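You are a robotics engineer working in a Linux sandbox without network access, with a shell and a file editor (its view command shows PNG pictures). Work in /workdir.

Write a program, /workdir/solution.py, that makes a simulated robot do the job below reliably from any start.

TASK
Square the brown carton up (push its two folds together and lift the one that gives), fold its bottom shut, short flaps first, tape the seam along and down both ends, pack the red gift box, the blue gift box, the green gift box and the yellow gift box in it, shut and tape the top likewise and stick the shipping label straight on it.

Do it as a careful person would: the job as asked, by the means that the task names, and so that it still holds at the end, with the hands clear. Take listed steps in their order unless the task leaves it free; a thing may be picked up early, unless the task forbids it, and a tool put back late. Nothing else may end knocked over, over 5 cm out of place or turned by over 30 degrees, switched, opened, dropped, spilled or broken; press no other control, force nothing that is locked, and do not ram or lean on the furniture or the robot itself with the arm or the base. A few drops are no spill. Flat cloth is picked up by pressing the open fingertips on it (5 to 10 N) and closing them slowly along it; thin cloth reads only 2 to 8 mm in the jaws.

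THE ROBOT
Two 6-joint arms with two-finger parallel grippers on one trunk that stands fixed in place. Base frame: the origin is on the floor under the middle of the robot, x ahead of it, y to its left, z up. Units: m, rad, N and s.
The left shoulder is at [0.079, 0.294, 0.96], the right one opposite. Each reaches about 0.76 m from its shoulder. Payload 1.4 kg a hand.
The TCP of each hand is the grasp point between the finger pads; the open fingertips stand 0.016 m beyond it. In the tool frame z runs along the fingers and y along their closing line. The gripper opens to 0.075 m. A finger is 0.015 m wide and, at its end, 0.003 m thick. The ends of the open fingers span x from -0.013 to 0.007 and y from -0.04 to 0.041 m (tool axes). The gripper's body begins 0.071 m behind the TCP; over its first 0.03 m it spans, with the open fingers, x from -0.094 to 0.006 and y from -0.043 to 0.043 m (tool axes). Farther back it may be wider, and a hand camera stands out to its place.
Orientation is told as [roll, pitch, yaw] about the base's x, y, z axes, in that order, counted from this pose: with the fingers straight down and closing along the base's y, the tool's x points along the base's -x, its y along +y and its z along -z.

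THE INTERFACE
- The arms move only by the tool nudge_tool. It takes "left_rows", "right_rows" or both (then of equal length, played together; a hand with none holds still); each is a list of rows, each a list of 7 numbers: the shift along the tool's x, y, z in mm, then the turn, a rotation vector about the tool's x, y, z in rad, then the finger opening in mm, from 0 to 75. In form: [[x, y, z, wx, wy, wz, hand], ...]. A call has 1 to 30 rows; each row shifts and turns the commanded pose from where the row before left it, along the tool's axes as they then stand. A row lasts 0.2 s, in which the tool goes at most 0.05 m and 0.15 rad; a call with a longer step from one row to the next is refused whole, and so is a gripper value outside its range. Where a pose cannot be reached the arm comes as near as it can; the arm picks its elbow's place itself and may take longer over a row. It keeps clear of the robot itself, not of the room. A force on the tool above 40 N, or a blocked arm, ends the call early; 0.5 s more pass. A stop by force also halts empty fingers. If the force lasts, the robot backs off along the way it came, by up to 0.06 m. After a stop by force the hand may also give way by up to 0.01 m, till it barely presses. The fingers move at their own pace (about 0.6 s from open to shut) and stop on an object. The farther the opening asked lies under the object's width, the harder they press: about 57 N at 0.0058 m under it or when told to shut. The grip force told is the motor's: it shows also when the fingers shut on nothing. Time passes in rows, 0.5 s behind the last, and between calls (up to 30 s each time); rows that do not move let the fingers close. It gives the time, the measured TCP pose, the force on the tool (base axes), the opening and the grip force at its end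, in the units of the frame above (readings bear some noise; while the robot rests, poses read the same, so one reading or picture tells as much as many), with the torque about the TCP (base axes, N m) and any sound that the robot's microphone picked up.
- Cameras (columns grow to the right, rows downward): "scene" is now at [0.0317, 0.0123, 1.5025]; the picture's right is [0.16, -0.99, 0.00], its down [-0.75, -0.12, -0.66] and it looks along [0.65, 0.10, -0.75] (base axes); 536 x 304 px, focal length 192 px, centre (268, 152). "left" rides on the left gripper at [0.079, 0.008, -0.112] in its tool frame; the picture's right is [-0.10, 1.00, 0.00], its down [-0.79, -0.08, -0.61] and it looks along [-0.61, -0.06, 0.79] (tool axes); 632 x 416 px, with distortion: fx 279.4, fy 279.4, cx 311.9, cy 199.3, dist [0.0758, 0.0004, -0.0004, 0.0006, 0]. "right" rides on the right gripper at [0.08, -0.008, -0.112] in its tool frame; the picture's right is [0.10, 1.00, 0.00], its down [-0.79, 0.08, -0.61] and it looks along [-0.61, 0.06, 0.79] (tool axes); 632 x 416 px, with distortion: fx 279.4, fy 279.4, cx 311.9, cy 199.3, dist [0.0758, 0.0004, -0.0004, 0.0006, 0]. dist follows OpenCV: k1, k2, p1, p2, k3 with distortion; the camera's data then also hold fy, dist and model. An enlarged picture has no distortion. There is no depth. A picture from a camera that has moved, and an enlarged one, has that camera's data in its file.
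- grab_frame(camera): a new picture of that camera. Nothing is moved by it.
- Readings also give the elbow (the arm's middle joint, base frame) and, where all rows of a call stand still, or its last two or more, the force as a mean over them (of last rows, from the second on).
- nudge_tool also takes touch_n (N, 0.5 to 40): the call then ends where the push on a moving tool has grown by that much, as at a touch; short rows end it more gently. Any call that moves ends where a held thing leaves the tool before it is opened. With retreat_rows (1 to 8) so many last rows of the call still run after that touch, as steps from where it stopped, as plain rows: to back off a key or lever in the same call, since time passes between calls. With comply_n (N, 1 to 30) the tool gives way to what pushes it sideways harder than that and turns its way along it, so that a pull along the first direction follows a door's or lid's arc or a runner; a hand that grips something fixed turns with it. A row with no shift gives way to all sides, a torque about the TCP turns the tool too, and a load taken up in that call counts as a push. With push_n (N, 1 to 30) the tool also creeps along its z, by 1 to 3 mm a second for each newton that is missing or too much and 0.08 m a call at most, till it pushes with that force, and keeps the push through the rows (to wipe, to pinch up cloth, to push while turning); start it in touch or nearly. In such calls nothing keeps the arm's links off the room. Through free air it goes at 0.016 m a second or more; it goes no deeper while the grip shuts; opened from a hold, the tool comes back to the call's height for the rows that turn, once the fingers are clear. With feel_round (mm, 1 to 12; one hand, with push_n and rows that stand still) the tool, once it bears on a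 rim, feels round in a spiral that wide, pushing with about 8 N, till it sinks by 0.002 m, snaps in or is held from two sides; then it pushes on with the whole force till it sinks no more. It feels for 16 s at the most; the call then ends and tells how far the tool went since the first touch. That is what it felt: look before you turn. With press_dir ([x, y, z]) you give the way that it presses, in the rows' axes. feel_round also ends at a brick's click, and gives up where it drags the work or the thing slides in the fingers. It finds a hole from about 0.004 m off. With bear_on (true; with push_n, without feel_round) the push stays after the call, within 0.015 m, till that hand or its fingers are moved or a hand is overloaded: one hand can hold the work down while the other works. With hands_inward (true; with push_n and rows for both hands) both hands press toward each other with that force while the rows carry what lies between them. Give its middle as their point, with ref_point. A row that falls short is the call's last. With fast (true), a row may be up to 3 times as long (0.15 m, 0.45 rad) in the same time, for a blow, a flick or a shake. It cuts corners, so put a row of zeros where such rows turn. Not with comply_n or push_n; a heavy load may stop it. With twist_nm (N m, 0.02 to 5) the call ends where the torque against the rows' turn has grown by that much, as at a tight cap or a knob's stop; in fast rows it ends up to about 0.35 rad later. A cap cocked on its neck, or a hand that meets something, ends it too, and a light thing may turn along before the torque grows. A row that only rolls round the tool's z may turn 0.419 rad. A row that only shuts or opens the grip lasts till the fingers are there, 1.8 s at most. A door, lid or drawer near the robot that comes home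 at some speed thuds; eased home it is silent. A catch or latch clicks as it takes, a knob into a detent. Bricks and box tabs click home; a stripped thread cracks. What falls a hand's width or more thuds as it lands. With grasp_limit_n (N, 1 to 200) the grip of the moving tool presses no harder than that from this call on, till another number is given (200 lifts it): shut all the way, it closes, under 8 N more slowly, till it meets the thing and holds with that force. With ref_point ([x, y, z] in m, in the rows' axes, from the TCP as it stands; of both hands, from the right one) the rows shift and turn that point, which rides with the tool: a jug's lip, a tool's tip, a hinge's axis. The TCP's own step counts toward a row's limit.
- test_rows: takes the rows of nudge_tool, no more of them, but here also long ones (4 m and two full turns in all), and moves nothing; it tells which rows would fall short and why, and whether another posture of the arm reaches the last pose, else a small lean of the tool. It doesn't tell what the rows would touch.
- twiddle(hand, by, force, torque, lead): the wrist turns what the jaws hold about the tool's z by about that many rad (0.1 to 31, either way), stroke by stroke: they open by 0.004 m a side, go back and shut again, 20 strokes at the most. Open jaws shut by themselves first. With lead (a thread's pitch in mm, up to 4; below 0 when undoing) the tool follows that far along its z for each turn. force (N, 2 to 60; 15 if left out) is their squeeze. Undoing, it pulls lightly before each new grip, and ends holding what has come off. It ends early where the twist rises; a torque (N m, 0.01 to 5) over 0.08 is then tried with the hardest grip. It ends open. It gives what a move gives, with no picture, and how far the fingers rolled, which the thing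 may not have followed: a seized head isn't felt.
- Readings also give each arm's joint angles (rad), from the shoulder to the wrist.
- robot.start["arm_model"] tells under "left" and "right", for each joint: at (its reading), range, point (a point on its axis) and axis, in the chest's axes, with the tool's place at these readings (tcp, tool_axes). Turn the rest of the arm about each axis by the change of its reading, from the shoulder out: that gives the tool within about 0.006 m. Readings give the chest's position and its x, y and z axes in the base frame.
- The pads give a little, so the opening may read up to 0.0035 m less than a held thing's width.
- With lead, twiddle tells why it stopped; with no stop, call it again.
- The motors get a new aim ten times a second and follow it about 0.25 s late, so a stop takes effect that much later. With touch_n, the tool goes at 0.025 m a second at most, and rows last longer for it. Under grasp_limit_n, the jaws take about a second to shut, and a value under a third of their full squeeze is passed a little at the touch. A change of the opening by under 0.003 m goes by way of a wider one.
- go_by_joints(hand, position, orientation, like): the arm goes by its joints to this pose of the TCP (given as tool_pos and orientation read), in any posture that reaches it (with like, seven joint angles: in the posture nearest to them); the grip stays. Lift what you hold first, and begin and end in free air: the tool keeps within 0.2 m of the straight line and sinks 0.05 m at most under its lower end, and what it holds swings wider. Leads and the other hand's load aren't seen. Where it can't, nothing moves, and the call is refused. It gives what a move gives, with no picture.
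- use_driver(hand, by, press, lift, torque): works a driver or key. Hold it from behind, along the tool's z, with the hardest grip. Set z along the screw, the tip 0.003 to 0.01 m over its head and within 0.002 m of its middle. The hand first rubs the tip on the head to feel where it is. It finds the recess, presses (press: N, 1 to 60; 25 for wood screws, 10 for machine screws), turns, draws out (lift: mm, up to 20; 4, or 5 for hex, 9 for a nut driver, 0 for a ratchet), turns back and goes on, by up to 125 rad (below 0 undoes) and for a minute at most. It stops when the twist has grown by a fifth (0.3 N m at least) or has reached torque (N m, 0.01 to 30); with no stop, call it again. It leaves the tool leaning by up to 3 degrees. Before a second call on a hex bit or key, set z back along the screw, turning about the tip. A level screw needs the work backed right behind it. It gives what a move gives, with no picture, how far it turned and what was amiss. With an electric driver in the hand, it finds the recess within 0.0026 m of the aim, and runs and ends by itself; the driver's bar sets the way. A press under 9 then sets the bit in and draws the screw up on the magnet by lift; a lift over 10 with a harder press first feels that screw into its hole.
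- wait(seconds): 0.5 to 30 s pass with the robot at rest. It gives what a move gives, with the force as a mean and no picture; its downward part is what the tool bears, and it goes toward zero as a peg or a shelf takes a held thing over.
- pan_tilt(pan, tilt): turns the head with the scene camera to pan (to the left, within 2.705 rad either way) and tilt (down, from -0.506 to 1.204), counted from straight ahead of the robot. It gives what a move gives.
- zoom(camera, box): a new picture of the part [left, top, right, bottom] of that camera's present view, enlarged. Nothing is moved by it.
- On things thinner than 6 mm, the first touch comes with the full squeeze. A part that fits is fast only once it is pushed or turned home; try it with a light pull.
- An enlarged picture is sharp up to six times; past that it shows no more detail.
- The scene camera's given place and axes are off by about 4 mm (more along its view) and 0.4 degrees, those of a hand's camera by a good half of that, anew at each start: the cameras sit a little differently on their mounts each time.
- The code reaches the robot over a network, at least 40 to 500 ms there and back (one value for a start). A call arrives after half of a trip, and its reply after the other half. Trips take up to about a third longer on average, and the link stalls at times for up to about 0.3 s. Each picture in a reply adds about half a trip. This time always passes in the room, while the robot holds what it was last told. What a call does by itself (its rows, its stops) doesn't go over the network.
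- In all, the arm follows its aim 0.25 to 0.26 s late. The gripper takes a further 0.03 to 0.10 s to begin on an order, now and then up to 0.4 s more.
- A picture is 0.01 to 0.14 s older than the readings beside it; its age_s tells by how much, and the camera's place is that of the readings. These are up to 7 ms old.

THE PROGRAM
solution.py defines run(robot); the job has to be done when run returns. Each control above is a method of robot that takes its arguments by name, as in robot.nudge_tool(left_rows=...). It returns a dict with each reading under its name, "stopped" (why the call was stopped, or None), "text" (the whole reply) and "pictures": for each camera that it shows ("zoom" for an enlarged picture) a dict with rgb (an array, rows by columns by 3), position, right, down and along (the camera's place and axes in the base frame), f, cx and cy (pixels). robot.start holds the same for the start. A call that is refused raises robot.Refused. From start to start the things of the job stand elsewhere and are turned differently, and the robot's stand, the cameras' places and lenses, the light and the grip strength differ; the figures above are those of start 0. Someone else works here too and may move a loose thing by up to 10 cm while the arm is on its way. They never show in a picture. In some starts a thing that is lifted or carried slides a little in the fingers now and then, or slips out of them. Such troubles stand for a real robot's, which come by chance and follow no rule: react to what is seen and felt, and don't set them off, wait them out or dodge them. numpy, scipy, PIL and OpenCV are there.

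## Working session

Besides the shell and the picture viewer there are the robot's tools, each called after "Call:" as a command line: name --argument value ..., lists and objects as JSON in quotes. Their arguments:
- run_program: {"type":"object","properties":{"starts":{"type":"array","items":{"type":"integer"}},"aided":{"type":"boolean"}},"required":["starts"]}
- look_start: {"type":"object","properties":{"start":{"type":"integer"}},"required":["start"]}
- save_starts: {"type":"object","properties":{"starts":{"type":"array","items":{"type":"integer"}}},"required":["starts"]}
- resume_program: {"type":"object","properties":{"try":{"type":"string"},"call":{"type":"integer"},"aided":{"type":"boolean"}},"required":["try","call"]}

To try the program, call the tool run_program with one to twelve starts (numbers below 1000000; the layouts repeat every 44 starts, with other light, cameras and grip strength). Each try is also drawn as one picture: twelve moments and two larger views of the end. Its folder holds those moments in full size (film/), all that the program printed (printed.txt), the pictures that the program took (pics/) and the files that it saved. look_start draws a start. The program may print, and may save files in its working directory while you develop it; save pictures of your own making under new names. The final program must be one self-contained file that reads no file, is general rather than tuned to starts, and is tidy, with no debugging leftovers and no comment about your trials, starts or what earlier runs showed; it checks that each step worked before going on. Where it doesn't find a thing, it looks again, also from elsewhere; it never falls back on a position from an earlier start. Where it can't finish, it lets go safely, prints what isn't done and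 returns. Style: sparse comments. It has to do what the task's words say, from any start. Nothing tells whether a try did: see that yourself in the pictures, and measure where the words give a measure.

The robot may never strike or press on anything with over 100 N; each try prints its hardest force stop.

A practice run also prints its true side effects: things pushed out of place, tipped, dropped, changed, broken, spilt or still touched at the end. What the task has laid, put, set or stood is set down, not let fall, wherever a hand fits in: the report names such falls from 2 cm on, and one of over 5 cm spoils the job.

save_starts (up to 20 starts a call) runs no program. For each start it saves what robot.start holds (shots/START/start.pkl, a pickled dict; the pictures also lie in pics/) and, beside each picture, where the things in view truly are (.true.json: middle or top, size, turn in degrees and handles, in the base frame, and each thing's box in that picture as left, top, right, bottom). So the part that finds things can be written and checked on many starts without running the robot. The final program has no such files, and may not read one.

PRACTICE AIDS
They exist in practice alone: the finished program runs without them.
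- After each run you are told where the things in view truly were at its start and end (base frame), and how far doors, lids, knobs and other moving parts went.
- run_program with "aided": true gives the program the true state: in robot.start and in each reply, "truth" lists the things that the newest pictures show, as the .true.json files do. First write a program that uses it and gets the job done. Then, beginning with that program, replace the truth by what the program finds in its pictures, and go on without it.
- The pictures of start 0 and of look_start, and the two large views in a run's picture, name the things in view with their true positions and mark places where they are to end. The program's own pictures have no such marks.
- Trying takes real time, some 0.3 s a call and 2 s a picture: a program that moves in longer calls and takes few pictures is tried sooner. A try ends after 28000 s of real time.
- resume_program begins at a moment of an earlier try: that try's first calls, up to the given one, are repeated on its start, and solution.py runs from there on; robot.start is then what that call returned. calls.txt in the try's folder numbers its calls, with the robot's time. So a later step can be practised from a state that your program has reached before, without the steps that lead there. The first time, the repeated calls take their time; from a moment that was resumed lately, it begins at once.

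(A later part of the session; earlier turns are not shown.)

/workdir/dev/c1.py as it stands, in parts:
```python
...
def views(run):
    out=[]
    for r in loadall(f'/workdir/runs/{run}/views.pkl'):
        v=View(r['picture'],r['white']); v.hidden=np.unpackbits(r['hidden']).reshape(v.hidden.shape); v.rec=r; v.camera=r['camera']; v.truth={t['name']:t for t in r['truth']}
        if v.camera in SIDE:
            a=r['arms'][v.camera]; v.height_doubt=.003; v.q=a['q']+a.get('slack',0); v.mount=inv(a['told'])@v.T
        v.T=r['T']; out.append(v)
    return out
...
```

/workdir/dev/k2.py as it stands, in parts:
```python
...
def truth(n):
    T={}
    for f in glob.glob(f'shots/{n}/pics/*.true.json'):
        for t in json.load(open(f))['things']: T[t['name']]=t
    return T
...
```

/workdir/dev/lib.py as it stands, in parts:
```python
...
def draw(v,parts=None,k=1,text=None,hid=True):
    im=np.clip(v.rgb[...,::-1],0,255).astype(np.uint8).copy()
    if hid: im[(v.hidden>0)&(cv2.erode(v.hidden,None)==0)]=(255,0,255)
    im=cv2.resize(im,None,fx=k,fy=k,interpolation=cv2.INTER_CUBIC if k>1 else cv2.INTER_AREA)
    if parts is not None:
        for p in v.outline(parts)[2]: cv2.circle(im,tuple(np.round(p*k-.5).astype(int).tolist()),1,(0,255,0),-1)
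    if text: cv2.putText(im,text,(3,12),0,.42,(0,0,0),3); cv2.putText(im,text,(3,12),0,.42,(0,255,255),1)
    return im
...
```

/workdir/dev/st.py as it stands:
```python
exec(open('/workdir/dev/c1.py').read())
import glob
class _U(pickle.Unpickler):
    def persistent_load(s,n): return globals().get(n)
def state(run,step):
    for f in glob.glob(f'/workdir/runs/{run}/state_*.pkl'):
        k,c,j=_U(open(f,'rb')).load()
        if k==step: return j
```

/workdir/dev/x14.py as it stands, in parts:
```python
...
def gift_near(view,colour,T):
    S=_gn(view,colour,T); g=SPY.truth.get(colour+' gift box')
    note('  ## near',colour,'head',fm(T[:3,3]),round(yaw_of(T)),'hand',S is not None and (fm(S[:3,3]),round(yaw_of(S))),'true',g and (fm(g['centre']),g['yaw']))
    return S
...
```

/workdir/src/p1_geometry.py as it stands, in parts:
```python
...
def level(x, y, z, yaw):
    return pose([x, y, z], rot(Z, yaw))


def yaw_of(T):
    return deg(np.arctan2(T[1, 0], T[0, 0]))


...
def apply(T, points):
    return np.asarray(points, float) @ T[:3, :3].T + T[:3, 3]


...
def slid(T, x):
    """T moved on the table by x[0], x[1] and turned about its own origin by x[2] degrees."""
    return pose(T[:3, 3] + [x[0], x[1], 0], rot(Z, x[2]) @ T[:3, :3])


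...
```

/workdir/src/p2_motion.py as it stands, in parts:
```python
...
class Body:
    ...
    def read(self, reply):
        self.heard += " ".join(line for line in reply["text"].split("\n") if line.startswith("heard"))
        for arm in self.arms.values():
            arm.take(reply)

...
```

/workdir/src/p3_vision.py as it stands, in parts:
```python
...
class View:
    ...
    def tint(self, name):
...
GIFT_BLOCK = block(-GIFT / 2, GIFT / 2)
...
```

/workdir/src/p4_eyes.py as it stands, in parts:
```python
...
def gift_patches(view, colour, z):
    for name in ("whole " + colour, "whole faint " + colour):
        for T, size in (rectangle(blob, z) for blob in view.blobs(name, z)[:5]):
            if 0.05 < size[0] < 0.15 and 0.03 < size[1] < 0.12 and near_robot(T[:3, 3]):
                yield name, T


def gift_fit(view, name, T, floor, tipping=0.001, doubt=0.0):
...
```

```bash
cd /workdir; grep -n "agrees\|^==\|red" runs/081_start163/notes.txt | cut -c1-220 | head -50; cat src/p4_eyes.py
```

```text
1:== 0 find the things @0 0s
28:   found red gift box (542 -63 756) 68
32:== 1 make room @66 96s
33:   found red gift box (542 -63 756) 68
38:  ## agrees True 4 1 (544 183 756)
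52:   found red gift box (542 -63 756) 68
57:  ## agrees True 6 0 (403 180 756)
71:   found red gift box (542 -63 756) 68
79:   found red gift box (516 -38 756) 66
84:  ## agrees True 4 0 (516 -38 756)
98:   found red gift box (356 452 756) 1
102:== 2 square the carton @136 238s
124:   found red gift box (356 452 756) 1
146:== 3 stand it bottom up @180 328s
156:== 4 fold the bottom's short flaps @190 351s
167:== 5 turn the bottom's seam toward the robot @203 385s
176:== 6 fold the bottom's long flaps @214 412s
198:== 7 tape the bottom @240 485s
201:  ## agrees True 6 1 (416 -508 769)
265:== 8 lay the tape gun down after the bottom @315 616s
274:== 9 turn the carton over @325 642s
295:== 10 turn it across @346 694s
304:== 11 pack the red gift box @357 720s
305:   found red gift box (356 452 756) 1
311:  ## agrees False 25 0 (356 452 756)
313:   found red gift box (356 452 756) 1
319:  ## agrees True 25 0 (356 452 756)
334:== 12 pack the blue gift box @388 774s
341:  ## agrees False 22 0 (301 460 757)
348:  ## agrees True 22 0 (301 460 757)
363:== 13 pack the green gift box @418 830s
369:  ## agrees True 4 0 (463 347 756)

# ---------------------------------------------------------------- finding things

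def best(fits, least):
    T, share = max(fits, key=lambda found: found[1], default=(None, 0))
    return T if share >= least else None


def near_robot(p):
    return 0.1 < p[0] < 0.9 and abs(p[1]) < 0.75


def flat_in(view):
    """The coarse patches leave out a tape roll that touches the carton in the picture."""
    fits, coarse = [], int(0.16 * view.focal[0]) | 1
    for blob in view.blobs("card", TABLE + 0.008, 15)[:4] + view.blobs("card", TABLE + 0.008, coarse)[:1]:
        T, size = rectangle(blob, TABLE)
        if size[0] > 0.3 and 0.17 < size[1] < 0.4:
            T = slid(T, (0, 0, 90))
            fits.append(fit_on_table(view, {"lit card": FLAT}, T))
    T = best(fits, 0.3)
    if T is None:
        return None

    def slots(T):
        lines = [[(x, y, 0.012) for x in (-0.11, -0.09, -0.07, 0.07, 0.09, 0.11)] for y in np.linspace(0.02, 0.05, 31)]
        light = sample(view.rgb[..., 0], view.project(apply(T, lines))).mean(1)
        return light.min() / np.median(light)

    return best([fit_on_table(view, {"lit card": FLAT}, min(T, slid(T, (0, 0, 180)), key=slots))], 0.45)


def carton_fits(view, T, parts, spread):
    """Fits of the shape parts(x) on the table near the pose T, each as ((pose, x), share)."""
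    def tried(T):
        x, share = fit([(view, "card")], lambda x: [apply(slid(T, x), parts(x[3:]))], vec(0.03, 0.03, 15, *spread), (30, 16, 8, 4))
        return (slid(T, x), x[3:]), share

    fits, expected = [tried(T)], apply(T, parts(np.zeros(len(spread))))
    if fits[0][1] < 0.75:
        z = expected[..., 2].mean()
        for blob, outline in zip(view.blobs("card", z, 15)[:1], patches(view.cover(expected))):
            fits += [tried(slid(T, (*(blob.mean(0) - view.on_level(outline[:, 0], z).mean(0))[:2], a))) for a in (0, -20, 20)]
    return fits


def tube_in(view, flat):
    """The lying carton: the pose that it would have if it were pressed flat, and the angle by which it stands open."""
    fits = []
    for angle in (90, 4, 30, 60):
        if best(fits, 0.8) is None:
            parts = lambda x: apply(lying(angle + x[0]), carton_parts(corner=angle + x[0]))
            fits += [((T, angle + x[0]), share + 0.07 * (angle == 90)) for (T, x), share in carton_fits(view, flat, parts, [15])]
    return best(fits, 0.6)


def carton_in(view, poses, upper, lower):
    """The squared carton near the best of these poses: its pose and the angles of its upper flaps."""
    parts = lambda x: carton_parts(upper + x[1:], lower, 90 + x[0])
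    return best([((found, upper + x[1:]), share) for T in poses for (found, x), share in carton_fits(view, T, parts, (8, 6, 6, 6, 6))], 0.55)


def gift_patches(view, colour, z):
    for name in ("whole " + colour, "whole faint " + colour):
        for T, size in (rectangle(blob, z) for blob in view.blobs(name, z)[:5]):
            if 0.05 < size[0] < 0.15 and 0.03 < size[1] < 0.12 and near_robot(T[:3, 3]):
                yield name, T


def gift_fit(view, name, T, floor, tipping=0.001, doubt=0.0):
    def moved(x):
        tipped = slid(T, x) @ pose(R=rot(X, x[3]) @ rot(Y, x[4]))
        return shifted(tipped, (floor + x[5] - apply(tipped, GIFT_BLOCK)[:, 2].min()) * Z)

    reach = np.clip(0.014 * view.focal[0] / apart(T, view.T)[0], 4, 24)
    spread = vec(0.03, 0.03, 15, tipping, tipping, view.height_doubt)
    x, share = fit([(view, name)], lambda x: [[apply(moved(x), GIFT_BLOCK)]], spread, (reach, reach, reach / 2, 3))
    return moved(x), share - doubt


def gift_in(view, colour, where):
    """A gift box that lies on the table, else on top of another one, else leans on something."""
    def starts(floor):
        return [(name, slid(T, (0, 0, a))) for name, T in gift_patches(view, colour, floor + GIFT[2] / 2) if where(T) for a in (0, 45, 90, 135)]

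    fits = [gift_fit(view, name, T, TABLE) for name, T in starts(TABLE)]
    if best(fits, 0.8) is None:
        fits += [gift_fit(view, name, T, TABLE + GIFT[2], doubt=0.05) for name, T in starts(TABLE + GIFT[2])]
    if best(fits, 0.55) is None:
        fits += [gift_fit(view, name, T @ pose(R=rot(axis, 25)), TABLE, 6, 0.3) for name, T in starts(TABLE) for axis in (X, -X, Y, -Y)]
    return best(fits, 0.55)


def gift_near(view, colour, T):
    floor = apply(T, GIFT_BLOCK)[:, 2].min()
    return best([gift_fit(view, name, slid(T, (*(patch - T)[:2, 3], a)), floor)
                 for name, patch in gift_patches(view, colour, T[2, 3]) if apart(patch, T)[0] < 0.06 for a in (0, 45, 90, -45)], 0.55)


def gun_in(view):
    fits, red = [], [rectangle(blob, GUN_HEIGHT) for blob in view.blobs("red", GUN_HEIGHT + ROLL[2])[:8]]
    for (hub, size), (handle, length) in itertools.permutations(red, 2):
        d = (hub - handle)[:3, 3]
        if 0.06 < size[1] <= size[0] < 0.09 and length[0] > 0.09 and 0.1 < norm(d) < 0.18:
            T = level(*hub[:3, 3], deg(np.arctan2(d[1], d[0])) - 8) @ pose(-ROLL * [1, 1, 0])
            fits.append(fit_on_table(view, GUN, T))
    return best(fits, 0.35)


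def any_gun_in(view, carton):
    """The gun upright, else as it may have fallen: on its back or on one of its sides."""
    if (T := gun_in(view)) is not None:
        return T
    fits = []
    view.hidden |= view.cover(carton)
    for angle, model in ((-180, GUN), (-90, GUN_ON_SIDE), (90, GUN_ON_SIDE)):
        middle = apply(gun_rolled(angle), HANDLE).mean(0)
        for handle, length in (rectangle(blob, TABLE + middle[2]) for blob in view.blobs("red", TABLE + middle[2])[:3]):
            for yaw in (0, 180) if length[0] > max(0.06, 1.7 * length[1]) else ():
                T, share = fit_on_table(view, model, slid(handle, (0, 0, yaw)) @ pose(-middle) @ gun_rolled(angle), (30, 20, 14, 7, 3))
                roll = view.cover(placed(GUN, T)[1])
                if np.sum(view.tint("card") & roll & ~view.hidden) > 0.2 * roll.sum() and view.frames(view.project(apply(T, GUN_BLOCKS[:2]))).all():
                    fits.append((T, share))
    return best(fits, 0.36)


def held_gun_in(view, T, model, angles, depths, reaches):
    """The gun near the pose T. It may have slid between the pads or turned about them."""
    def tried(angle, depth):
        moved = lambda x: T @ pose(GRASP - depth * Z, rot(Y, angle)) @ small(x) @ pose(-GRASP)
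        x, share = fit([(view, name) for name in model], lambda x: placed(model, moved(x)), vec(0.004, 0.001, 0.003, 0.01, 0.04, 0.007), reaches)
        return moved(x), share - 0.002 * abs(angle) - 2 * depth

    seen = best([tried(angle, depth) for angle in angles for depth in depths], 0.2)
    return T if seen is None else seen


def label_in(view, z=LABEL_HEIGHT):
    def barcode(T):
        return sample(view.rgb[..., 1], view.project(apply(T, grid((-0.044, -0.028), (-0.022, 0.022))))).mean()

    fits = []
    for blob in view.blobs("paper", z)[:10]:
        T, size = rectangle(blob, z)
        if norm(size - [0.114, 0.076]) < 0.03:
            fits.append(fit_on_table(view, {"whole paper": [LABEL]}, min(T, slid(T, (0, 0, 180)), key=barcode), (7, 3)))
    return best(fits, 0.6)


def held_label_in(view, T):
    """The label as it droops from the fingers: the pose near T that it would have if it stood out level."""
    def moved(x):
        return T @ pose(PINCH) @ level(*x[:2], 0, x[2]) @ pose(-PINCH)

    def tried(droop):
        def shape(x):
            slopes = 22 + x[3] + (droop + x[4]) * vec(0, 0, 0.6, 0.9, 1)
            spine = PINCH + np.cumsum(vec(-0.015, 0.0285, 0.0285, 0.0285, 0.0285)[:, None] * np.column_stack([cos(slopes), 0 * slopes, -sin(slopes)]), 0)
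            return [[apply(moved(x), [p + y * Y for p in spine[k:k + 2] for y in (-0.038, 0.038)]) for k in range(4)]]

        x, share = fit([(view, "whole paper")], shape, vec(0.008, 0.012, 10, 5, 10), (40, 24, 12, 5, 3))
        return moved(x), share

    return best(map(tried, (0, 20, 40)), 0.4)


def leaflet_in(view, known):
    """The leaflet as a list of at most one block. Its drawings are the only brown that belongs to no known thing."""
    drawings = [blob for blob in view.blobs("card", TABLE, 3) if 0.5 < blob[:, 0].min() < 1.2 and abs(blob[:, 1].mean()) < 0.5
                and room(blob.mean(0)[None], known) > 0.05]
    if len(drawings) < 2:
        return []
    x, y, _ = np.concatenate(drawings).T
    return [apply(pose([x.min() - 0.035, y.mean(), TABLE], rot(Y, 25)), block((0, -0.26, 0), (0.05, 0.26, 0.3)))]


def table_edges_in(view, things):
    """The x of the table's front edge and the y of its left one, from the long straight steps of light beyond the things on it."""
    def steps(xs, ys, axis):
        points = np.stack(np.broadcast_arrays(*np.meshgrid(xs, ys, indexing="ij"), TABLE), -1).swapaxes(0, axis)
        light = np.log(5 + sample(view.rgb.mean(2), view.project(points)))
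        change = np.pad(np.median(light[4:] - light[:-4], axis=1), 2)
        return change - median_filter(change, 17)

    xs, ys, depth = np.arange(things[:, 0].min() - 0.01, 0.15, -0.003), np.arange(0.42, 0.76, 0.003), np.linspace(0.38, 0.72, 80)
    ahead = abs(steps(xs, np.linspace(-0.55, 0.45, 150), 0))
    sides = steps(depth, ys - TABLE_WIDTH, 1) + 3 * abs(steps(depth, ys, 1))
    return xs[np.argmax(ahead >= min(0.6 * ahead.max(), 0.08))], max(ys[sides.argmax()], things[:, 1].max() + 0.08)


def camera_mount(side):
    s = SIDE[side]
    return pose([0.0795, 0.008 * s, -0.112], axes(vec(-0.61, -0.06 * s, 0.79), vec(-0.1 * s, 1, 0)))


def viewpoints(arm, middle, other_arm, count=9):
    """Postures, as unlike each other as may be, in which a hand's camera looks at a point of the table."""
    s, mount, pool = SIDE[arm.side], camera_mount(arm.side), []
    for yaw, lean, pitch, far in itertools.product((-30, 0, 45, 90, 120), (0, 20, 40), (0, 20, 40), (0.26, 0.32, 0.38, 0.44)):
        T = pose(middle, rot(X, -s * lean) @ rot(Y, -pitch) @ rot(Z, -s * yaw) @ DOWN) @ pose(-apply(mount, far * unit([0, -0.25, 1])))
        if arm.margin(T) > 0.12 and (T @ mount)[2, 3] > TABLE + 0.5 * far:
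            spheres = arm_balls(arm.side, T, 75)
            x, y, z, r = spheres.T
            if min(z - r) > TABLE + 0.1 and max(x + r) < 0.6 and max(s * y + r) < 0.45 and min(x[:40]) > 0.13 and gap(spheres, other_arm) > 0.06:
                pool.append((arm.joints(T) * [2, 2, 1.5, 1, 1, 0.7], T))
    chosen = pool[:1]
    while len(chosen) < min(count, len(pool)):
        chosen.append(max(pool, key=lambda a: min(norm(a[0] - b[0]) for b in chosen)))
    return [T for _, T in sorted(chosen, key=lambda a: -a[0][5])]


class Eyes:
    def __init__(self, robot, body):
        self.robot, self.body = robot, body
        self.white = {name: white_of(picture["rgb"]) for name, picture in robot.start["pictures"].items()}
        self.error = {name: np.eye(4) for name in self.white}
        self.scene = None

    def view(self, picture, camera):
        view = View(picture, self.white[camera])
        if camera in SIDE:
            arm = self.body.arms[camera]
            view.q, view.mount = arm.q + arm.slack, inv(arm.told) @ view.T
            view.T, view.height_doubt = arm.at @ view.mount, 0.003
        view.T = view.T @ self.error[camera]
        for side, arm in self.body.arms.items():
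            view.hide(arm_balls(side, arm.at, arm.width))
        return view

    def look(self, camera="scene"):
        return self.view(self.robot.grab_frame(camera=camera)["pictures"][camera], camera)

    def face(self, pan=0.0, tilt=1.0):
        self.robot.pan_tilt(pan=pan, tilt=tilt)
        self.scene = self.look()

    def zoom(self, points, border=0.05):
        size = vec(*self.scene.rgb.shape[1::-1])
        px = self.scene.project(np.reshape(points, (-1, 1, 3)) + block((-border, -border, 0), (border, border, 0)))
        low, high = px.min((0, 1)), px.max((0, 1))
        half = size / 2 * np.clip(np.max((high - low) / size), 1 / 6, 1)
        middle = np.clip((low + high) / 2, half, size - half)
        reply = self.robot.zoom(camera="scene", box=[*(middle - half).tolist(), *(middle + half).tolist()])
        return self.view(reply["pictures"]["zoom"], "scene")

    def calibrate_head(self, view, flat):
        """The flat carton's known size tells how the head camera really sits. Gives the carton's pose."""
        spread = vec(0.004, 0.004, 0.008, 0.007, 0.007, 0.007, 0.03, 0.03, 5)
        shape = lambda x: [apply(view.T @ inv(view.T @ small(x)) @ slid(flat, x[6:]), FLAT)]
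        x, _ = fit([(view, "lit card")], shape, spread, (5, 3))
        self.error["scene"] = self.error["scene"] @ small(x)
        return slid(flat, x[6:])

    def calibrate_arm(self, arm, views, flat):
        """Finds an arm's joint zeros, base and camera mount from its own pictures of the flat carton."""
        shoulder = pose(SHOULDER[arm.side])
        base = lambda x: shoulder @ small(x[6:]) @ inv(shoulder)
        camera = lambda view, x: base(x) @ fk(arm.side, view.q + x[:6]) @ view.mount @ small(x[12:])
        spread = np.repeat([0.015, 0.04, 0.008, 0.015, 0.0015, 0.003], 3)
        x, share = fit([(view, "lit card") for view in views],
                       lambda x: [apply(view.T @ inv(camera(view, x)) @ flat, FLAT) for view in views], spread, (40, 30, 16, 8, 4, 3))
        if share > 0.6:
            arm.offset, arm.base, self.error[arm.side] = x[:6], base(x), small(x[12:])
            arm.goal = arm.at
        return share > 0.6
```

```bash
cd /workdir; sed -n 304,390p runs/081_start163/notes.txt | cut -c1-200; cat dev/c1.py; cat dev/x15.py
```

```text
== 11 pack the red gift box @357 720s
   found red gift box (356 452 756) 1
   found blue gift box (272 453 756) -1
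   found green gift box (462 345 756) -36
   found yellow gift box (543 429 756) 90
   box True (380 57 787) 90  (1 2 2 2) | B(376 58 787) y90 t0 w88
 #363 pick:1132 l(342 448 823) e(-2 -4 -6) F(1 0 2) w74 B(376 58 787) y90 t0 w88 b[- 90 90 90]
  ## agrees False 25 0 (356 452 756)
 #365 park:974 l(345 359 1160) e(-1 -1 -5) F(0 1 2) w74 B(376 58 787) y90 t0 w88
   found red gift box (356 452 756) 1
   found blue gift box (273 453 756) -1
   found green gift box (463 347 756) -35
   found yellow gift box (543 429 756) 90
   box True (380 57 787) 90  (1 2 2 2) | B(376 58 787) y90 t0 w88
 #371 pick:1132 l(343 452 823) e(-1 -1 -6) F(1 0 1) w74 B(376 58 787) y90 t0 w88 b[- 90 90 90]
  ## agrees True 25 0 (356 452 756)
 #373 pick:1139 l(366 456 786) e(-2 -1 -5) F(0 1 0) w74 B(376 58 787) y90 t0 w88 b[- 90 90 90]
 #374 pick:1140 l(368 457 787) e(-1 -0 -4) F(0 0 0) w74 B(376 58 787) y90 t0 w88 b[- 90 90 90]
 #375 pick:1140 l(367 456 788) e(-1 -2 -3) F(1 0 -0) w74 B(376 58 787) y90 t0 w88 b[- 90 90 90]
 #376 pick:1141 l(367 455 756) e(-2 -2 -5) F(-0 -0 -0) w74 B(376 58 787) y90 t0 w88 b[- 90 90 90]
 #377 pick:1144 l(367 455 755) e(-2 -2 -5) F(0 0 0) w56 B(376 58 787) y90 t0 w88 b[- 90 90 90]
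 #378 pick:1147 l(366 455 805) e(-3 -3 -6) F(0 0 -3) w56 B(376 58 787) y90 t0 w88 b[- 90 90 90]
 #379 stow:1222 l(381 7 958) e(1 1 2) F(0 -0 -0) w56 r(47 1 199)t2 B(375 58 787) y90 t0 w88 b[90 - 90 90]
 #381 stow:1225 l(387 9 841) e(-4 3 -5) F(0 -0 0) w56 r(45 7 81)t3 B(375 58 787) y90 t0 w88 b[90 - 90 90]
 #382 stow:1227 l(417 4 811) e(-1 -2 -3) F(-2 0 -1) w56 r(49 33 50)t11 B(377 57 788) y91 t0 w88 b[90 90 90 90]
 #383 stow:1228 l(417 5 770) e(-1 -1 -4) F(-2 2 -2) w56 r(42 27 9)t11 B(384 52 788) y88 t0 w88 b[90 90 90 90]
 #384 stow:1233 l(418 5 770) e(-1 -0 -4) F(-0 0 -1) w62 r(43 27 0)t0 B(384 52 788) y88 t0 w88 b[90 90 90 90]
 #385 stow:1234 l(411 13 798) e(-2 -3 -3) F(2 -2 -1) w62 r(43 27 0)t0 B(384 52 788) y88 t0 w88 b[90 90 90 90]
 #386 stow:1235 l(384 5 885) e(4 -1 -1) F(0 1 -2) w40 r(44 27 0)t0 B(384 52 787) y88 t0 w88 b[90 - 90 90]
 #387 stow:1238 l(378 8 956) e(-1 2 -0) F(3 -2 2) w75 r(43 27 0)t0 B(384 52 787) y88 t0 w88 b[90 - 90 -]
== 12 pack the blue gift box @388 774s
 #389 park:974 l(344 360 1158) e(-1 -0 -7) F(0 -0 2) w75 B(385 52 787) y88 t0 w88
   found blue gift box (272 454 756) -1
   found green gift box (463 346 756) -36
   found yellow gift box (543 429 756) 90
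   box True (389 51 787) 88  (0 2 0 1) | B(385 52 787) y88 t0 w88
 #394 pick:1132 l(259 448 823) e(-1 -5 -6) F(2 -0 1) w75 B(385 52 787) y88 t0 w88 b[- 90 90 90]
  ## agrees False 22 0 (301 460 757)
 #396 park:974 l(345 360 1162) e(-1 0 -2) F(1 2 2) w75 B(385 52 787) y88 t0 w88
   found blue gift box (272 454 756) -1
   found green gift box (463 346 756) -36
   found yellow gift box (543 429 756) 90
   box True (389 51 787) 88  (-0 2 0 1) | B(385 52 787) y88 t0 w88
 #401 pick:1132 l(259 450 822) e(-2 -4 -7) F(-0 -0 1) w75 B(385 52 787) y88 t0 w88 b[- 90 90 90]
  ## agrees True 22 0 (301 460 757)
 #403 pick:1139 l(264 456 787) e(-3 -4 -3) F(0 0 0) w75 B(385 52 787) y88 t0 w88 b[- 90 90 90]
 #404 pick:1140 l(266 457 788) e(-2 -3 -2) F(1 0 -1) w75 B(385 52 787) y88 t0 w88 b[- 90 90 90]
 #405 pick:1140 l(269 460 790) e(1 0 0) F(1 0 1) w75 B(385 52 787) y88 t0 w88 b[- 90 90 90]
 #406 pick:1141 l(265 456 755) e(-2 -3 -5) F(0 -0 -2) w75 B(385 52 787) y88 t0 w88 b[- 90 90 90]
 #407 pick:1144 l(265 456 754) e(-2 -3 -5) F(0 0 -0) w56 B(385 52 787) y88 t0 w88 b[- 90 90 90]
 #408 pick:1147 l(268 458 805) e(0 -1 -6) F(-0 2 -3) w56 B(385 52 787) y88 t0 w88 b[- 90 90 90]
 #409 stow:1222 l(387 0 958) e(-0 0 2) F(2 -1 2) w56 r(44 27 0)t0 b(65 -0 199)t1 B(384 52 787) y88 t0 w88 b[90 - 90 90]
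 #411 stow:1225 l(373 1 840) e(-2 1 -6) F(1 0 -0) w56 r(44 27 0)t0 b(64 -14 79)t4 B(384 52 787) y88 t0 w88 b[90 - 90 90]
 #412 stow:1227 l(350 3 809) e(2 1 -5) F(2 -0 -2) w56 r(43 28 0)t0 b(63 -37 48)t12 B(383 52 788) y88 t0 w88 b[90 90 90 90] t[-2 - -2 -0]
 #413 stow:1228 l(350 3 776) e(2 1 2) F(-1 1 0) w56 r(43 27 0)t0 b(62 -35 15)t12 B(382 50 788) y88 t0 w88 b[90 90 90 90]
 #414 stow:1233 l(350 2 776) e(2 1 2) F(0 0 0) w62 r(45 42 0)t0 b(60 -31 0)t0 B(377 50 788) y88 t0 w88 b[90 90 90 90]
 #415 stow:1234 l(355 12 798) e(1 0 -4) F(-0 -1 -2) w62 r(45 42 0)t0 b(60 -31 0)t0 B(377 50 788) y88 t0 w88 b[90 90 90 90]
 #416 stow:1235 l(390 -2 885) e(3 -2 -1) F(0 -0 -1) w40 r(45 42 0)t0 b(60 -31 0)t0 B(376 50 787) y88 t0 w88 b[90 - 90 90]
 #417 stow:1238 l(385 2 958) e(-2 2 2) F(1 -1 1) w75 r(45 42 0)t0 b(60 -31 0)t0 B(376 50 787) y88 t0 w88 b[90 - 90 90]
== 13 pack the green gift box @418 830s
 #419 park:974 l(344 360 1159) e(-1 -0 -5) F(1 -0 2) w75 B(377 49 787) y88 t0 w88
   found green gift box (463 347 756) -35
   found yellow gift box (543 429 756) 90
   box True (381 48 787) 88  (0 2 0 1) | B(377 49 787) y88 t0 w88
 #423 pick:1132 l(479 331 818) e(-1 -4 -11) F(-0 -0 1) w75 B(377 49 788) y88 t0 w88 b[90 90 90 90]
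  ## agrees True 4 0 (463 347 756)
 #425 pick:1139 l(480 331 786) e(-3 -5 -5) F(-0 0 0) w75 B(377 49 788) y88 t0 w88 b[90 90 90 90]
 #426 pick:1140 l(483 333 788) e(-0 -3 -3) F(1 -0 -1) w75 B(377 49 788) y88 t0 w88 b[90 90 90 90]
 #427 pick:1140 l(484 334 788) e(0 -2 -3) F(-0 -0 -1) w75 B(377 49 788) y88 t0 w88 b[90 90 90 90]
 #428 pick:1141 l(480 335 756) e(-3 -2 -5) F(-1 0 0) w75 B(377 49 788) y88 t0 w88 b[90 90 90 90]
 #429 pick:1144 l(480 335 756) e(-4 -2 -5) F(-1 0 -0) w56 B(377 49 788) y88 t0 w88 b[90 90 90 90]
 #430 pick:1147 l(485 335 800) e(1 -2 -9) F(1 -0 -3) w56 B(377 49 788) y88 t0 w88 b[90 90 90 90]
 #431 stow:1222 l(381 56 953) e(0 -4 -3) F(0 0 -3) w56 r(45 41 0)t0 b(60 -31 0)t0 g(-26 -1 192)t7 B(377 50 787) y88 t0 w88 b[- - 90 90]
 #433 stow:1225 l(389 59 842) e(-4 -1 -4) F(1 -0 0) w56 r(45 41 0)t0 b(60 -32 0)t0 g(-28 6 82)t3 B(377 49 787) y88 t0 w88 b[- 90 90 90]
 #434 stow:1227 l(417 56 809) e(-4 -3 -4) F(0 -0 -1) w56 r(45 41 0)t0 b(60 -32 0)t0 g(-26 32 48)t12 B(377 49 788) y88 t0 w88 b[90 90 90 90]
 #435 stow:1228 l(416 59 790) e(-5 1 16) F(-4 2 8) w56 r(43 42 1)t7 b(60 -32 0)t0 g(-29 31 28)t12 B(377 49 787) y88 t0 w88 b[90 90 90 90]
 #436 stow:1227 l(420 56 808) e(-5 -2 -6) F(1 -2 -0) w56 r(45 42 0)t0 b(61 -32 0)t0 g(-26 36 48)t13 B(377 49 788) y89 t0 w88 b[90 90 90 90]
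 #437 stow:1228 l(422 57 792) e(-4 -2 18) F(-2 2 9) w56 r(43 42 1)t7 b(61 -32 0)t0 g(-27 37 29)t13 B(377 49 787) y88 t0 w88 b[90 90 90 90]
 #438 stow:1227 l(424 57 809) e(-6 -2 -5) F(-0 0 -1) w56 r(45 43 0)t0 b(61 -32 0)t0 g(-26 39 48)t14 B(378 49 788) y89 t0 w88 b[90 90 90 90]
 #439 stow:1228 l(427 58 792) e(-4 -1 18) F(-2 0 11) w56 r(43 43 1)t7 b(60 -31 0)t0 g(-27 40 30)t15 B(378 49 787) y89 t0 w88 b[90 90 90 90]
 #440 stow:1233 l(426 57 792) e(-4 -1 18) F(0 1 0) w62 r(44 41 1)t6 b(60 -33 0)t0 g(-35 33 14)t23 B(386 48 787) y90 t0 w88 b[90 90 90 90]
 #441 stow:1234 l(426 53 802) e(3 -3 -0) F(1 0 -2) w62 r(44 41 1)t6 b(60 -33 0)t0 g(-35 33 15)t23 B(386 48 787) y90 t0 w88 b[90 90 90 90]
 #442 stow:1235 l(381 56 882) e(0 -4 -4) F(-0 -0 -3) w57 r(45 42 0)t0 b(60 -32 0)t0 g(-35 -13 94)t29 B(386 48 787) y90 t0 w88 b[- - 90 90]
FAILED pack the green gift box Trouble('the green gift box stays in the fingers') <lambda>:2038 pack:1258 stow:1237
 #444 withdraw:2056 r(343 -360 1174) e(1 0 2) F(0 -0 -1) w60 B(386 48 787) y90 t0 w88 b[- 90 90 90]
 #445 withdraw:2063 l(509 330 831) e(26 -6 22) F(-2 -2 10) w57 B(459 277 811) y85 t22 w88 b[90 90 90 90] t[- -1 -0 -9]
 #446 put:1154 l(516 330 817) e(32 -6 57) F(-0 -3 25) w57 B(458 277 810) y85 t21 w88 b[90 90 90 90] t[- -2 10 -20]
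exec(open('/workdir/dev/lib.py').read())
def views(run):
    out=[]
    for r in loadall(f'/workdir/runs/{run}/views.pkl'):
        v=View(r['picture'],r['white']); v.hidden=np.unpackbits(r['hidden']).reshape(v.hidden.shape); v.rec=r; v.camera=r['camera']; v.truth={t['name']:t for t in r['truth']}
        if v.camera in SIDE:
            a=r['arms'][v.camera]; v.height_doubt=.003; v.q=a['q']+a.get('slack',0); v.mount=inv(a['told'])@v.T
        v.T=r['T']; out.append(v)
    return out
def true_flat(t): return level(*t['centre'][:2],TABLE,t['yaw']+90)@pose([0,-.075,0])
def err(T,t,per=360,dy=0):
    if T is None: return 'None'
    if t is None: return '?'
    if isinstance(t,dict): t=level(*t['centre'],t['yaw']+dy)
    d=(T-t)[:2,3]*1000; return f'({d[0]:.0f} {d[1]:.0f} {wrap(yaw_of(T)-yaw_of(t),per):.1f})'
_ag=Bench.agrees
def ag(job,seen,T):
    import inspect
    if inspect.stack()[1].frame.f_locals.get('colour')=='blue' and job.box is not None: T=shifted(seen,.022*X)
    r=_ag(job,seen,T); note('  ## agrees',r,round(apart(seen,T)[0]*1000),round(apart(seen,T)[1]),fm(T[:3,3])); return r
Bench.agrees=ag
```

```bash
cd /workdir; cat src/p2_motion.py
```

```text
# ---------------------------------------------------------------- motion

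STIFFNESS = vec(80, 80, 80, 10, 10, 10)
FRICTION = vec(6.5, 7, 7, 24, 19, 15) / 1000
PLAY = 0.002
TRUNK = [block((-0.2, -0.41, 0), (0.15, 0.41, 0.89)), block((-0.1, -0.06, 0), (0.07, 0.06, 0.96))]
RIGHT_SHOULDER = block((0, -0.36, 0.89), (0.12, -0.24, 1))


class Arm:
    """Turns wanted poses and pushes into commands for soft joints with friction, play and false zeros."""

    def __init__(self, side, reading):
        self.side = side
        self.base, self.offset = np.eye(4), np.zeros(6)
        self.q, self.slack = np.zeros(6), np.zeros(6)
        self.jaw = 75.0
        self.bear()
        self.take(reading)
        self.relax()
        self.command = self.told

    def bear(self, weight=0.0, weight_at=FINGERTIP, push_at=FINGERTIP):
        self.weight, self.weight_at, self.push_at = weight, weight_at, push_at

    def take(self, reading):
        R = Rotation.from_euler("xyz", reading[self.side + "_orientation"]).as_matrix() @ DOWN
        self.told = pose(reading[self.side + "_tool_pos"], R)
        q = joints_for(self.side, self.told)
        self.q, self.slack = q, np.clip(self.slack + self.q - q, -PLAY, PLAY)
        self.angles = [float(a) for a in reading[self.side + "_joint angles"]]
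        self.width = reading[self.side + "_width"] * 1000

    @property
    def at(self):
        return self.base @ fk(self.side, self.q + self.slack + self.offset)

    @property
    def end(self):
        return apply(self.at, self.push_at)

    @property
    def miss(self):
        return self.end - apply(self.goal, self.push_at)

    def joints(self, T):
        return joints_for(self.side, inv(self.base) @ T) - self.offset

    def margin(self, *poses):
        """What the joints have to spare (rad). Beyond the stretched arm's reach it falls with the distance."""
        q = np.array([self.joints(T) for T in poses])
        spare = np.minimum(q - LIMITS[:, 0], LIMITS[:, 1] - q)
        for k in np.flatnonzero(q[:, 2] < LIMITS[2, 0]):
            spare[k, 2] = -3 * apart(self.base @ fk(self.side, np.clip(q[k], *LIMITS.T) + self.offset), poses[k])[0]
        camera_off_trunk = room(np.array([apply(T, [0.09, 0, -0.122]) for T in poses]), TRUNK) - 0.033
        return min(spare.min(), 6 * camera_off_trunk)

    def eased(self, T, spare=0.1):
        """The pose itself, or the least pitched one with the same fingertip place that the arm can take."""
        across = turn(-SIDE[self.side] * self.joints(T)[0] * Z) @ Y
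        best, most = T, -np.inf
        for angle in sorted(range(-70, 41, 2), key=abs):
            other = tip(apply(T, FINGERTIP), rot(across, angle) @ T[:3, :3])
            if (margin := self.margin(other)) > spare:
                return other
            if margin > most + 0.005:
                best, most = other, margin
        return best

    def relax(self):
        self.lead, self.push = np.zeros(6), np.zeros(3)
        self.command, self.goal = self.aim(self.q, self.push), self.at

    def give(self, q, push):
        R = fk(self.side, q)[:3, :3]
        lift = self.weight * Z
        wrench = np.r_[push + lift, np.cross(R @ self.push_at, push) + np.cross(R @ self.weight_at, lift)]
        return jacobian(self.side, q).T @ wrench / STIFFNESS if wrench.any() else np.zeros(6)

    def aim(self, q, push):
        """The command for these joint angles. The friction of shoulder and elbow grows with what they bear."""
        upper, *frames = links(self.side, q)
        reach = np.array([(T - upper)[:3, 3] for T in frames]) @ np.cross(upper[:3, 1], Z)
        give = self.give(q, push)
        borne = vec(0, reach @ [0.15, 0.19, 0.07] - give[1], 0.07 - give[2], 0, 0, 0)
        return fk(self.side, np.clip(q + give + self.lead * (FRICTION + 0.19 * abs(borne)), LIMITS[:, 0] + 0.01, LIMITS[:, 1] - 0.01))

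    def row(self, T, push, relax=False):
        q = self.joints(T)
        step = q - self.joints(self.goal)
        self.lead = np.zeros(6) if relax else np.clip(self.lead + np.clip(step / 0.003, -0.7, 0.7), -1, 1)
        d = inv(self.command) @ self.aim(q, push)
        d = blend(np.eye(4), d, 1 / max(1.0, norm(d[:3, 3]) / 0.049, norm(turn_of(d[:3, :3])) / 0.148))
        self.command, self.goal, self.push = self.command @ d, T, push
        return [*(d[:3, 3] * 1000).tolist(), *turn_of(d[:3, :3]).tolist(), self.jaw]

    def command_before(self, rows):
        T = self.command
        for row in reversed(rows):
            T = T @ inv(pose(np.divide(row[:3], 1000), turn(np.array(row[3:6]))))
        return T


def as_paths(left, right):
    return {s: [p] if isinstance(p, np.ndarray) else list(p) for s, p in zip(SIDE, (left, right)) if p is not None}


class Body:
    def __init__(self, robot):
        self.robot = robot
        self.arms = both(lambda s: Arm(s, robot.start))
        self.left, self.right = self.arms.values()
        self.heard, self.wall, self.strained = "", 0.48, False

    def read(self, reply):
        self.heard += " ".join(line for line in reply["text"].split("\n") if line.startswith("heard"))
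        for arm in self.arms.values():
            arm.take(reply)

    def send(self, rows, **options):
        """Plays rows and tells whether they ran to their end."""
        count = len(next(iter(rows.values())))
        size = int(np.ceil(count / np.ceil(count / 30)))
        for k in range(0, count, size):
            try:
                reply = self.robot.nudge_tool(**{s + "_rows": r[k:k + size] for s, r in rows.items()}, **options)
            except self.robot.Refused as refusal:
                reply = {**self.robot.wait(seconds=0.5), "stopped": str(refusal)}
            self.read(reply)
            if reply["stopped"] or "out of reach" in reply["text"]:
                self.strained = "blocked" in reply["text"] and all(self.arms[s].push.any() for s in rows)
                measured, short = "is now the measured" in reply["text"], re.search(r"out of reach.*?row (\d+)", reply["text"])
                for s, arm in self.arms.items():
                    guess = arm.told if measured or s not in rows else arm.command_before(rows[s][k + (int(short[1]) if short else 0):])
                    if s in rows:
                        arm.relax()
                    if s in rows or measured:
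                        self.command_anew(arm, guess)
                if reply["stopped"] and not self.strained and "left the tool" not in reply["text"]:
                    raise Trouble(f"a move was stopped ({reply['stopped']})")
                return False
        return True

    def command_anew(self, arm, guess):
        """Rows count from the last command, which a call that is cut short leaves uncertain."""
        orientation = Rotation.from_matrix(arm.command[:3, :3] @ DOWN).as_euler("xyz")
        try:
            self.read(self.robot.go_by_joints(hand=arm.side, position=arm.command[:3, 3].tolist(), orientation=orientation.tolist(), like=arm.angles))
        except self.robot.Refused:
            arm.command = guess

    def move(self, left=None, right=None, speed=0.1, spin=30, jaw=None, push=None, rest=0, exact=False, resume=True, **options):
        """Runs one or both hands through their poses, each pushing (N, base axes) as given for them."""
        paths = as_paths(left, right)
        steps = {s: [self.arms[s].goal] for s in paths}
        pushes = {s: [self.arms[s].push] for s in paths}
        for k in range(max(map(len, paths.values()))):
            legs = {s: (steps[s][-1], p[min(k, len(p) - 1)]) for s, p in paths.items()}
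            wanted = {s: np.atleast_2d((push or {}).get(s, np.zeros(3)))[:k + 1][-1] for s in paths}
            seconds = max(max(*np.divide(apart(*legs[s]), (speed, spin)), norm(wanted[s] - pushes[s][-1]) / 18) for s in paths)
            n = max(1, int(np.ceil(seconds / 0.2 - 1e-6)))
            for s in paths:
                steps[s] += [blend(*legs[s], (i + 1) / n) for i in range(n)]
                pushes[s] += list(np.linspace(pushes[s][-1], wanted[s], n + 1)[1:])
        for s in paths:
            if self.arms[s].margin(*steps[s]) < min(0, self.arms[s].margin(steps[s][0])) - 0.05:
                raise Trouble(f"the {s} hand cannot reach its work")
        rows = {}
        for s in paths:
            arm = self.arms[s]
            if jaw is not None:
                arm.jaw = float(jaw[s] if isinstance(jaw, dict) else jaw)
            rows[s] = [arm.row(T, f) for T, f in zip(steps[s][1:], pushes[s][1:])]
            rows[s] += [arm.row(arm.goal, arm.push) for _ in range(rest + 2 * exact)]
            if exact:
                rows[s].append(arm.row(arm.goal, arm.push, relax=True))
        if not self.send(rows, **options) and resume and not any(arm.weight and arm.width < 5 for arm in self.arms.values()):
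            k = np.argmin(sum(np.array([apart(T, self.arms[s].goal) for T in steps[s]]) @ [1, 0.002] for s in paths))
            self.move(**{s: steps[s][k:] for s in paths}, speed=speed, spin=spin, rest=rest, exact=exact, resume=False,
                      push={s: np.multiply(pushes[s][k:], 0.75 if self.strained else 1) for s in paths}, **options)

    def rub(self, press, left=None, right=None, drag=0.6, tolerance=0.004, **options):
        """Moves hands that press down on something, making up at each pose for what friction has held them back."""
        paths = as_paths(left, right)
        count = len(next(iter(paths.values())))
        lead = {s: (self.arms[s].at - p[0])[2, 3] * Z for s, p in paths.items()}
        pull = {}
        for k in range(count + 2):
            goals = {s: p[min(k, count - 1)] for s, p in paths.items()}
            for s in paths if k < count else ():
                way = (goals[s] - self.arms[s].at)[:3, 3] * [1, 1, 0]
                pull[s] = drag * way / max(norm(way), 0.008)
            self.move(**{s: shifted(goals[s], lead[s]) for s in paths}, push={s: press * (pull[s] - Z) for s in paths}, **options)
            misses = {s: self.arms[s].end - apply(goals[s], self.arms[s].push_at) for s in paths}
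            lead = {s: np.r_[np.clip(lead[s][:2] - 0.8 * misses[s][:2], -0.04, 0.04), max(misses[s][2], 0)] for s in paths}
            if k >= count - 1 and max(norm(miss[:2]) for miss in misses.values()) < tolerance:
                return

    def swing(self, left=None, right=None, speed=0.2, **options):
        """Free travel: the TCP goes straight from pose to pose while the wrist joints turn evenly."""
        paths = as_paths(left, right)
        steps = {s: [self.arms[s].goal] for s in paths}
        for k in range(max(map(len, paths.values()))):
            legs = {s: (steps[s][-1], p[min(k, len(p) - 1)]) for s, p in paths.items()}
            ends = {s: [joints_for(s, T) for T in legs[s]] for s in paths}
            n = 1 + int(max(max(norm(ends[s][1] - ends[s][0]) / 0.13, apart(*legs[s])[0] / speed / 0.18) for s in paths))
            for s, t in itertools.product(paths, np.linspace(0, 1, n + 1)[1:]):
                by_joints = fk(s, ends[s][0] + t * (ends[s][1] - ends[s][0]))
                straight = pose(blend(*legs[s], t)[:3, 3], by_joints[:3, :3])
                spare = min(0.06, self.arms[s].margin(*legs[s]))
                steps[s].append(legs[s][1] if t == 1 else self.arms[s].eased(self.off_wall(s, straight), spare))
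        return self.move(**{s: p[1:] for s, p in steps.items()}, speed=speed, spin=41, **options)

    def off_wall(self, side, T):
        return shifted(T, min(0, self.wall - 0.012 - max(hand_balls(side, T, 75) @ [0, 1, 0, 1])) * Y)

    def hop(self, height, left=None, right=None, **options):
        """Free travel by way of a height."""
        ways = {s: [self.arms[s].eased(raised(T, height)) for T in (self.arms[s].goal, p[0])] + p for s, p in as_paths(left, right).items()}
        return self.swing(**ways, **options)

    def settle(self, side, tolerance=0.002):
        arm, goal = self.arms[side], self.arms[side].goal
        for gain in (0, 0.8):
            if norm(arm.miss) > tolerance:
                arm.lead = np.clip((arm.joints(goal) - arm.q) / 0.003, -1, 1)
                beyond = shifted(goal, -gain * np.clip(arm.miss, -0.007, 0.007))
                self.send({side: [arm.row(beyond, arm.push) for _ in range(3)] + [arm.row(goal, arm.push, relax=True)]})

    def grip(self, side, jaw, **options):
        self.arms[side].jaw = float(jaw)
        self.send({side: [[0.0] * 6 + [float(jaw)]] * 3}, **options)
        return self.arms[side].width

    def open_slowly(self, side, jaws):
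        self.arms[side].jaw = float(jaws[-1])
        self.send({side: [[0.0] * 6 + [float(jaw)] for jaw in jaws]})
```

```bash
cd /workdir; cat dev/lib.py | head -40; rm -f /tmp/a.png; cat > /tmp/t1.py <<'E'
exec(open('/workdir/dev/st.py').read())
vs=[v for v in views('081_start163') if v.camera=='left' and 360<v.rec['call']<430]
ims=[]
for v in vs:
    print(v.rec['call'],[(k,np.round(t['centre'],3),t['yaw']) for k,t in v.truth.items() if 'gift' in k and 'goal' not in k])
v=vs[1]
T=level(.356,.452,.756,1)
S=gift_near(v,'red',T); print(S[:3,3],yaw_of(S))
for name,p in gift_patches(v,'red',T[2,3]):
    print(name,p[:3,3],yaw_of(p))
    for a in (0,45,90,-45):
        F,sh=gift_fit(v,name,slid(T,(*(p-T)[:2,3],a)),.74); print('  ',a,F[:3,3],yaw_of(F),sh)
from PIL import Image
im=draw(v,[apply(S,GIFT_BLOCK),apply(T,GIFT_BLOCK)],1)
m=(v.tint('whole red')*255).astype('uint8'); m=np.dstack([m,m//2+(v.hidden*100).astype('uint8'),m])
Image.fromarray(np.hstack([np.array(im),m])).save('/tmp/a.png')
E
python3 /tmp/t1.py
```

```text
import glob,pickle,json,os,sys
for _f in sorted(glob.glob('/workdir/src/p*.py')): exec(compile(open(_f).read(),_f,'exec'))
np.set_printoptions(precision=4, suppress=True, linewidth=170)
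def stack(ims,cols):
    h=max(i.shape[0] for i in ims); w=max(i.shape[1] for i in ims); rows=(len(ims)+cols-1)//cols
    M=np.zeros((rows*h,cols*w,3),np.uint8)
    for k,i in enumerate(ims): M[k//cols*h:k//cols*h+i.shape[0],k%cols*w:k%cols*w+i.shape[1]]=i
    return M
def loadall(f):
    out=[]
    with open(f,'rb') as h:
        while True:
            try: out.append(pickle.load(h))
            except EOFError: return out
def truth0(n):
    T={}
    for f in glob.glob(f'/workdir/shots/{n}/pics/*.true.json'):
        for t in json.load(open(f))['things']: T[t['name']]=t
    return T
def draw(v,parts=None,k=1,text=None,hid=True):
    im=np.clip(v.rgb[...,::-1],0,255).astype(np.uint8).copy()
    if hid: im[(v.hidden>0)&(cv2.erode(v.hidden,None)==0)]=(255,0,255)
    im=cv2.resize(im,None,fx=k,fy=k,interpolation=cv2.INTER_CUBIC if k>1 else cv2.INTER_AREA)
    if parts is not None:
        for p in v.outline(parts)[2]: cv2.circle(im,tuple(np.round(p*k-.5).astype(int).tolist()),1,(0,255,0),-1)
    if text: cv2.putText(im,text,(3,12),0,.42,(0,0,0),3); cv2.putText(im,text,(3,12),0,.42,(0,255,255),1)
    return im
def show(ims,cols): cv2.imwrite('/workdir/m.png',stack(ims,cols))
364 [('red gift box', array([0.356, 0.456, 0.756]), -90.0), ('blue gift box', array([0.271, 0.458, 0.756]), 89.0), ('green gift box', array([0.462, 0.348, 0.756]), -126.0), ('yellow gift box', array([0.542, 0.431, 0.756]), 0.0)]
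372 [('red gift box', array([0.356, 0.456, 0.756]), -90.0), ('blue gift box', array([0.271, 0.458, 0.756]), 89.0), ('green gift box', array([0.462, 0.348, 0.756]), -126.0), ('yellow gift box', array([0.542, 0.431, 0.756]), 0.0)]
395 [('red gift box', array([0.41 , 0.008, 0.763]), 179.0), ('blue gift box', array([0.271, 0.458, 0.756]), 89.0), ('green gift box', array([0.462, 0.348, 0.756]), -126.0), ('yellow gift box', array([0.542, 0.431, 0.756]), 0.0)]
402 [('red gift box', array([0.41 , 0.008, 0.763]), 179.0), ('blue gift box', array([0.271, 0.458, 0.756]), 89.0), ('green gift box', array([0.462, 0.348, 0.756]), -126.0), ('yellow gift box', array([0.542, 0.431, 0.756]), 0.0)]
424 [('red gift box', array([0.417, 0.003, 0.763]), 175.0), ('blue gift box', array([ 0.344, -0.01 ,  0.763]), -2.0), ('green gift box', array([0.462, 0.348, 0.756]), -126.0), ('yellow gift box', array([0.542, 0.431, 0.756]), 0.0)]
[0.3804 0.4573 0.7579] 0.3065316840404181
whole red [0.3795 0.4571 0.756 ] -0.16386413574218747
   0 [0.3811 0.4576 0.7569] -0.06615502596575441 0.5689655172413793
   45 [0.3717 0.4532 0.7561] 45.61948059274208 0.15873015873015872
   90 [0.3695 0.4695 0.7565] 89.55322120800541 0.4067796610169492
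   -45 [0.3762 0.4639 0.7559] -37.174292387267826 0.1111111111111111
whole faint red [0.3804 0.4569 0.756 ] -0.008224487304687502
   0 [0.3804 0.4573 0.7579] 0.3065316840404181 0.5932203389830508
   45 [0.3729 0.4525 0.756 ] 48.427448237986354 0.11290322580645161
   90 [0.3697 0.4683 0.7558] 90.32085153297415 0.423728813559322
   -45 [0.3759 0.4621 0.7555] -33.82167034632771 0.16129032258064516
```

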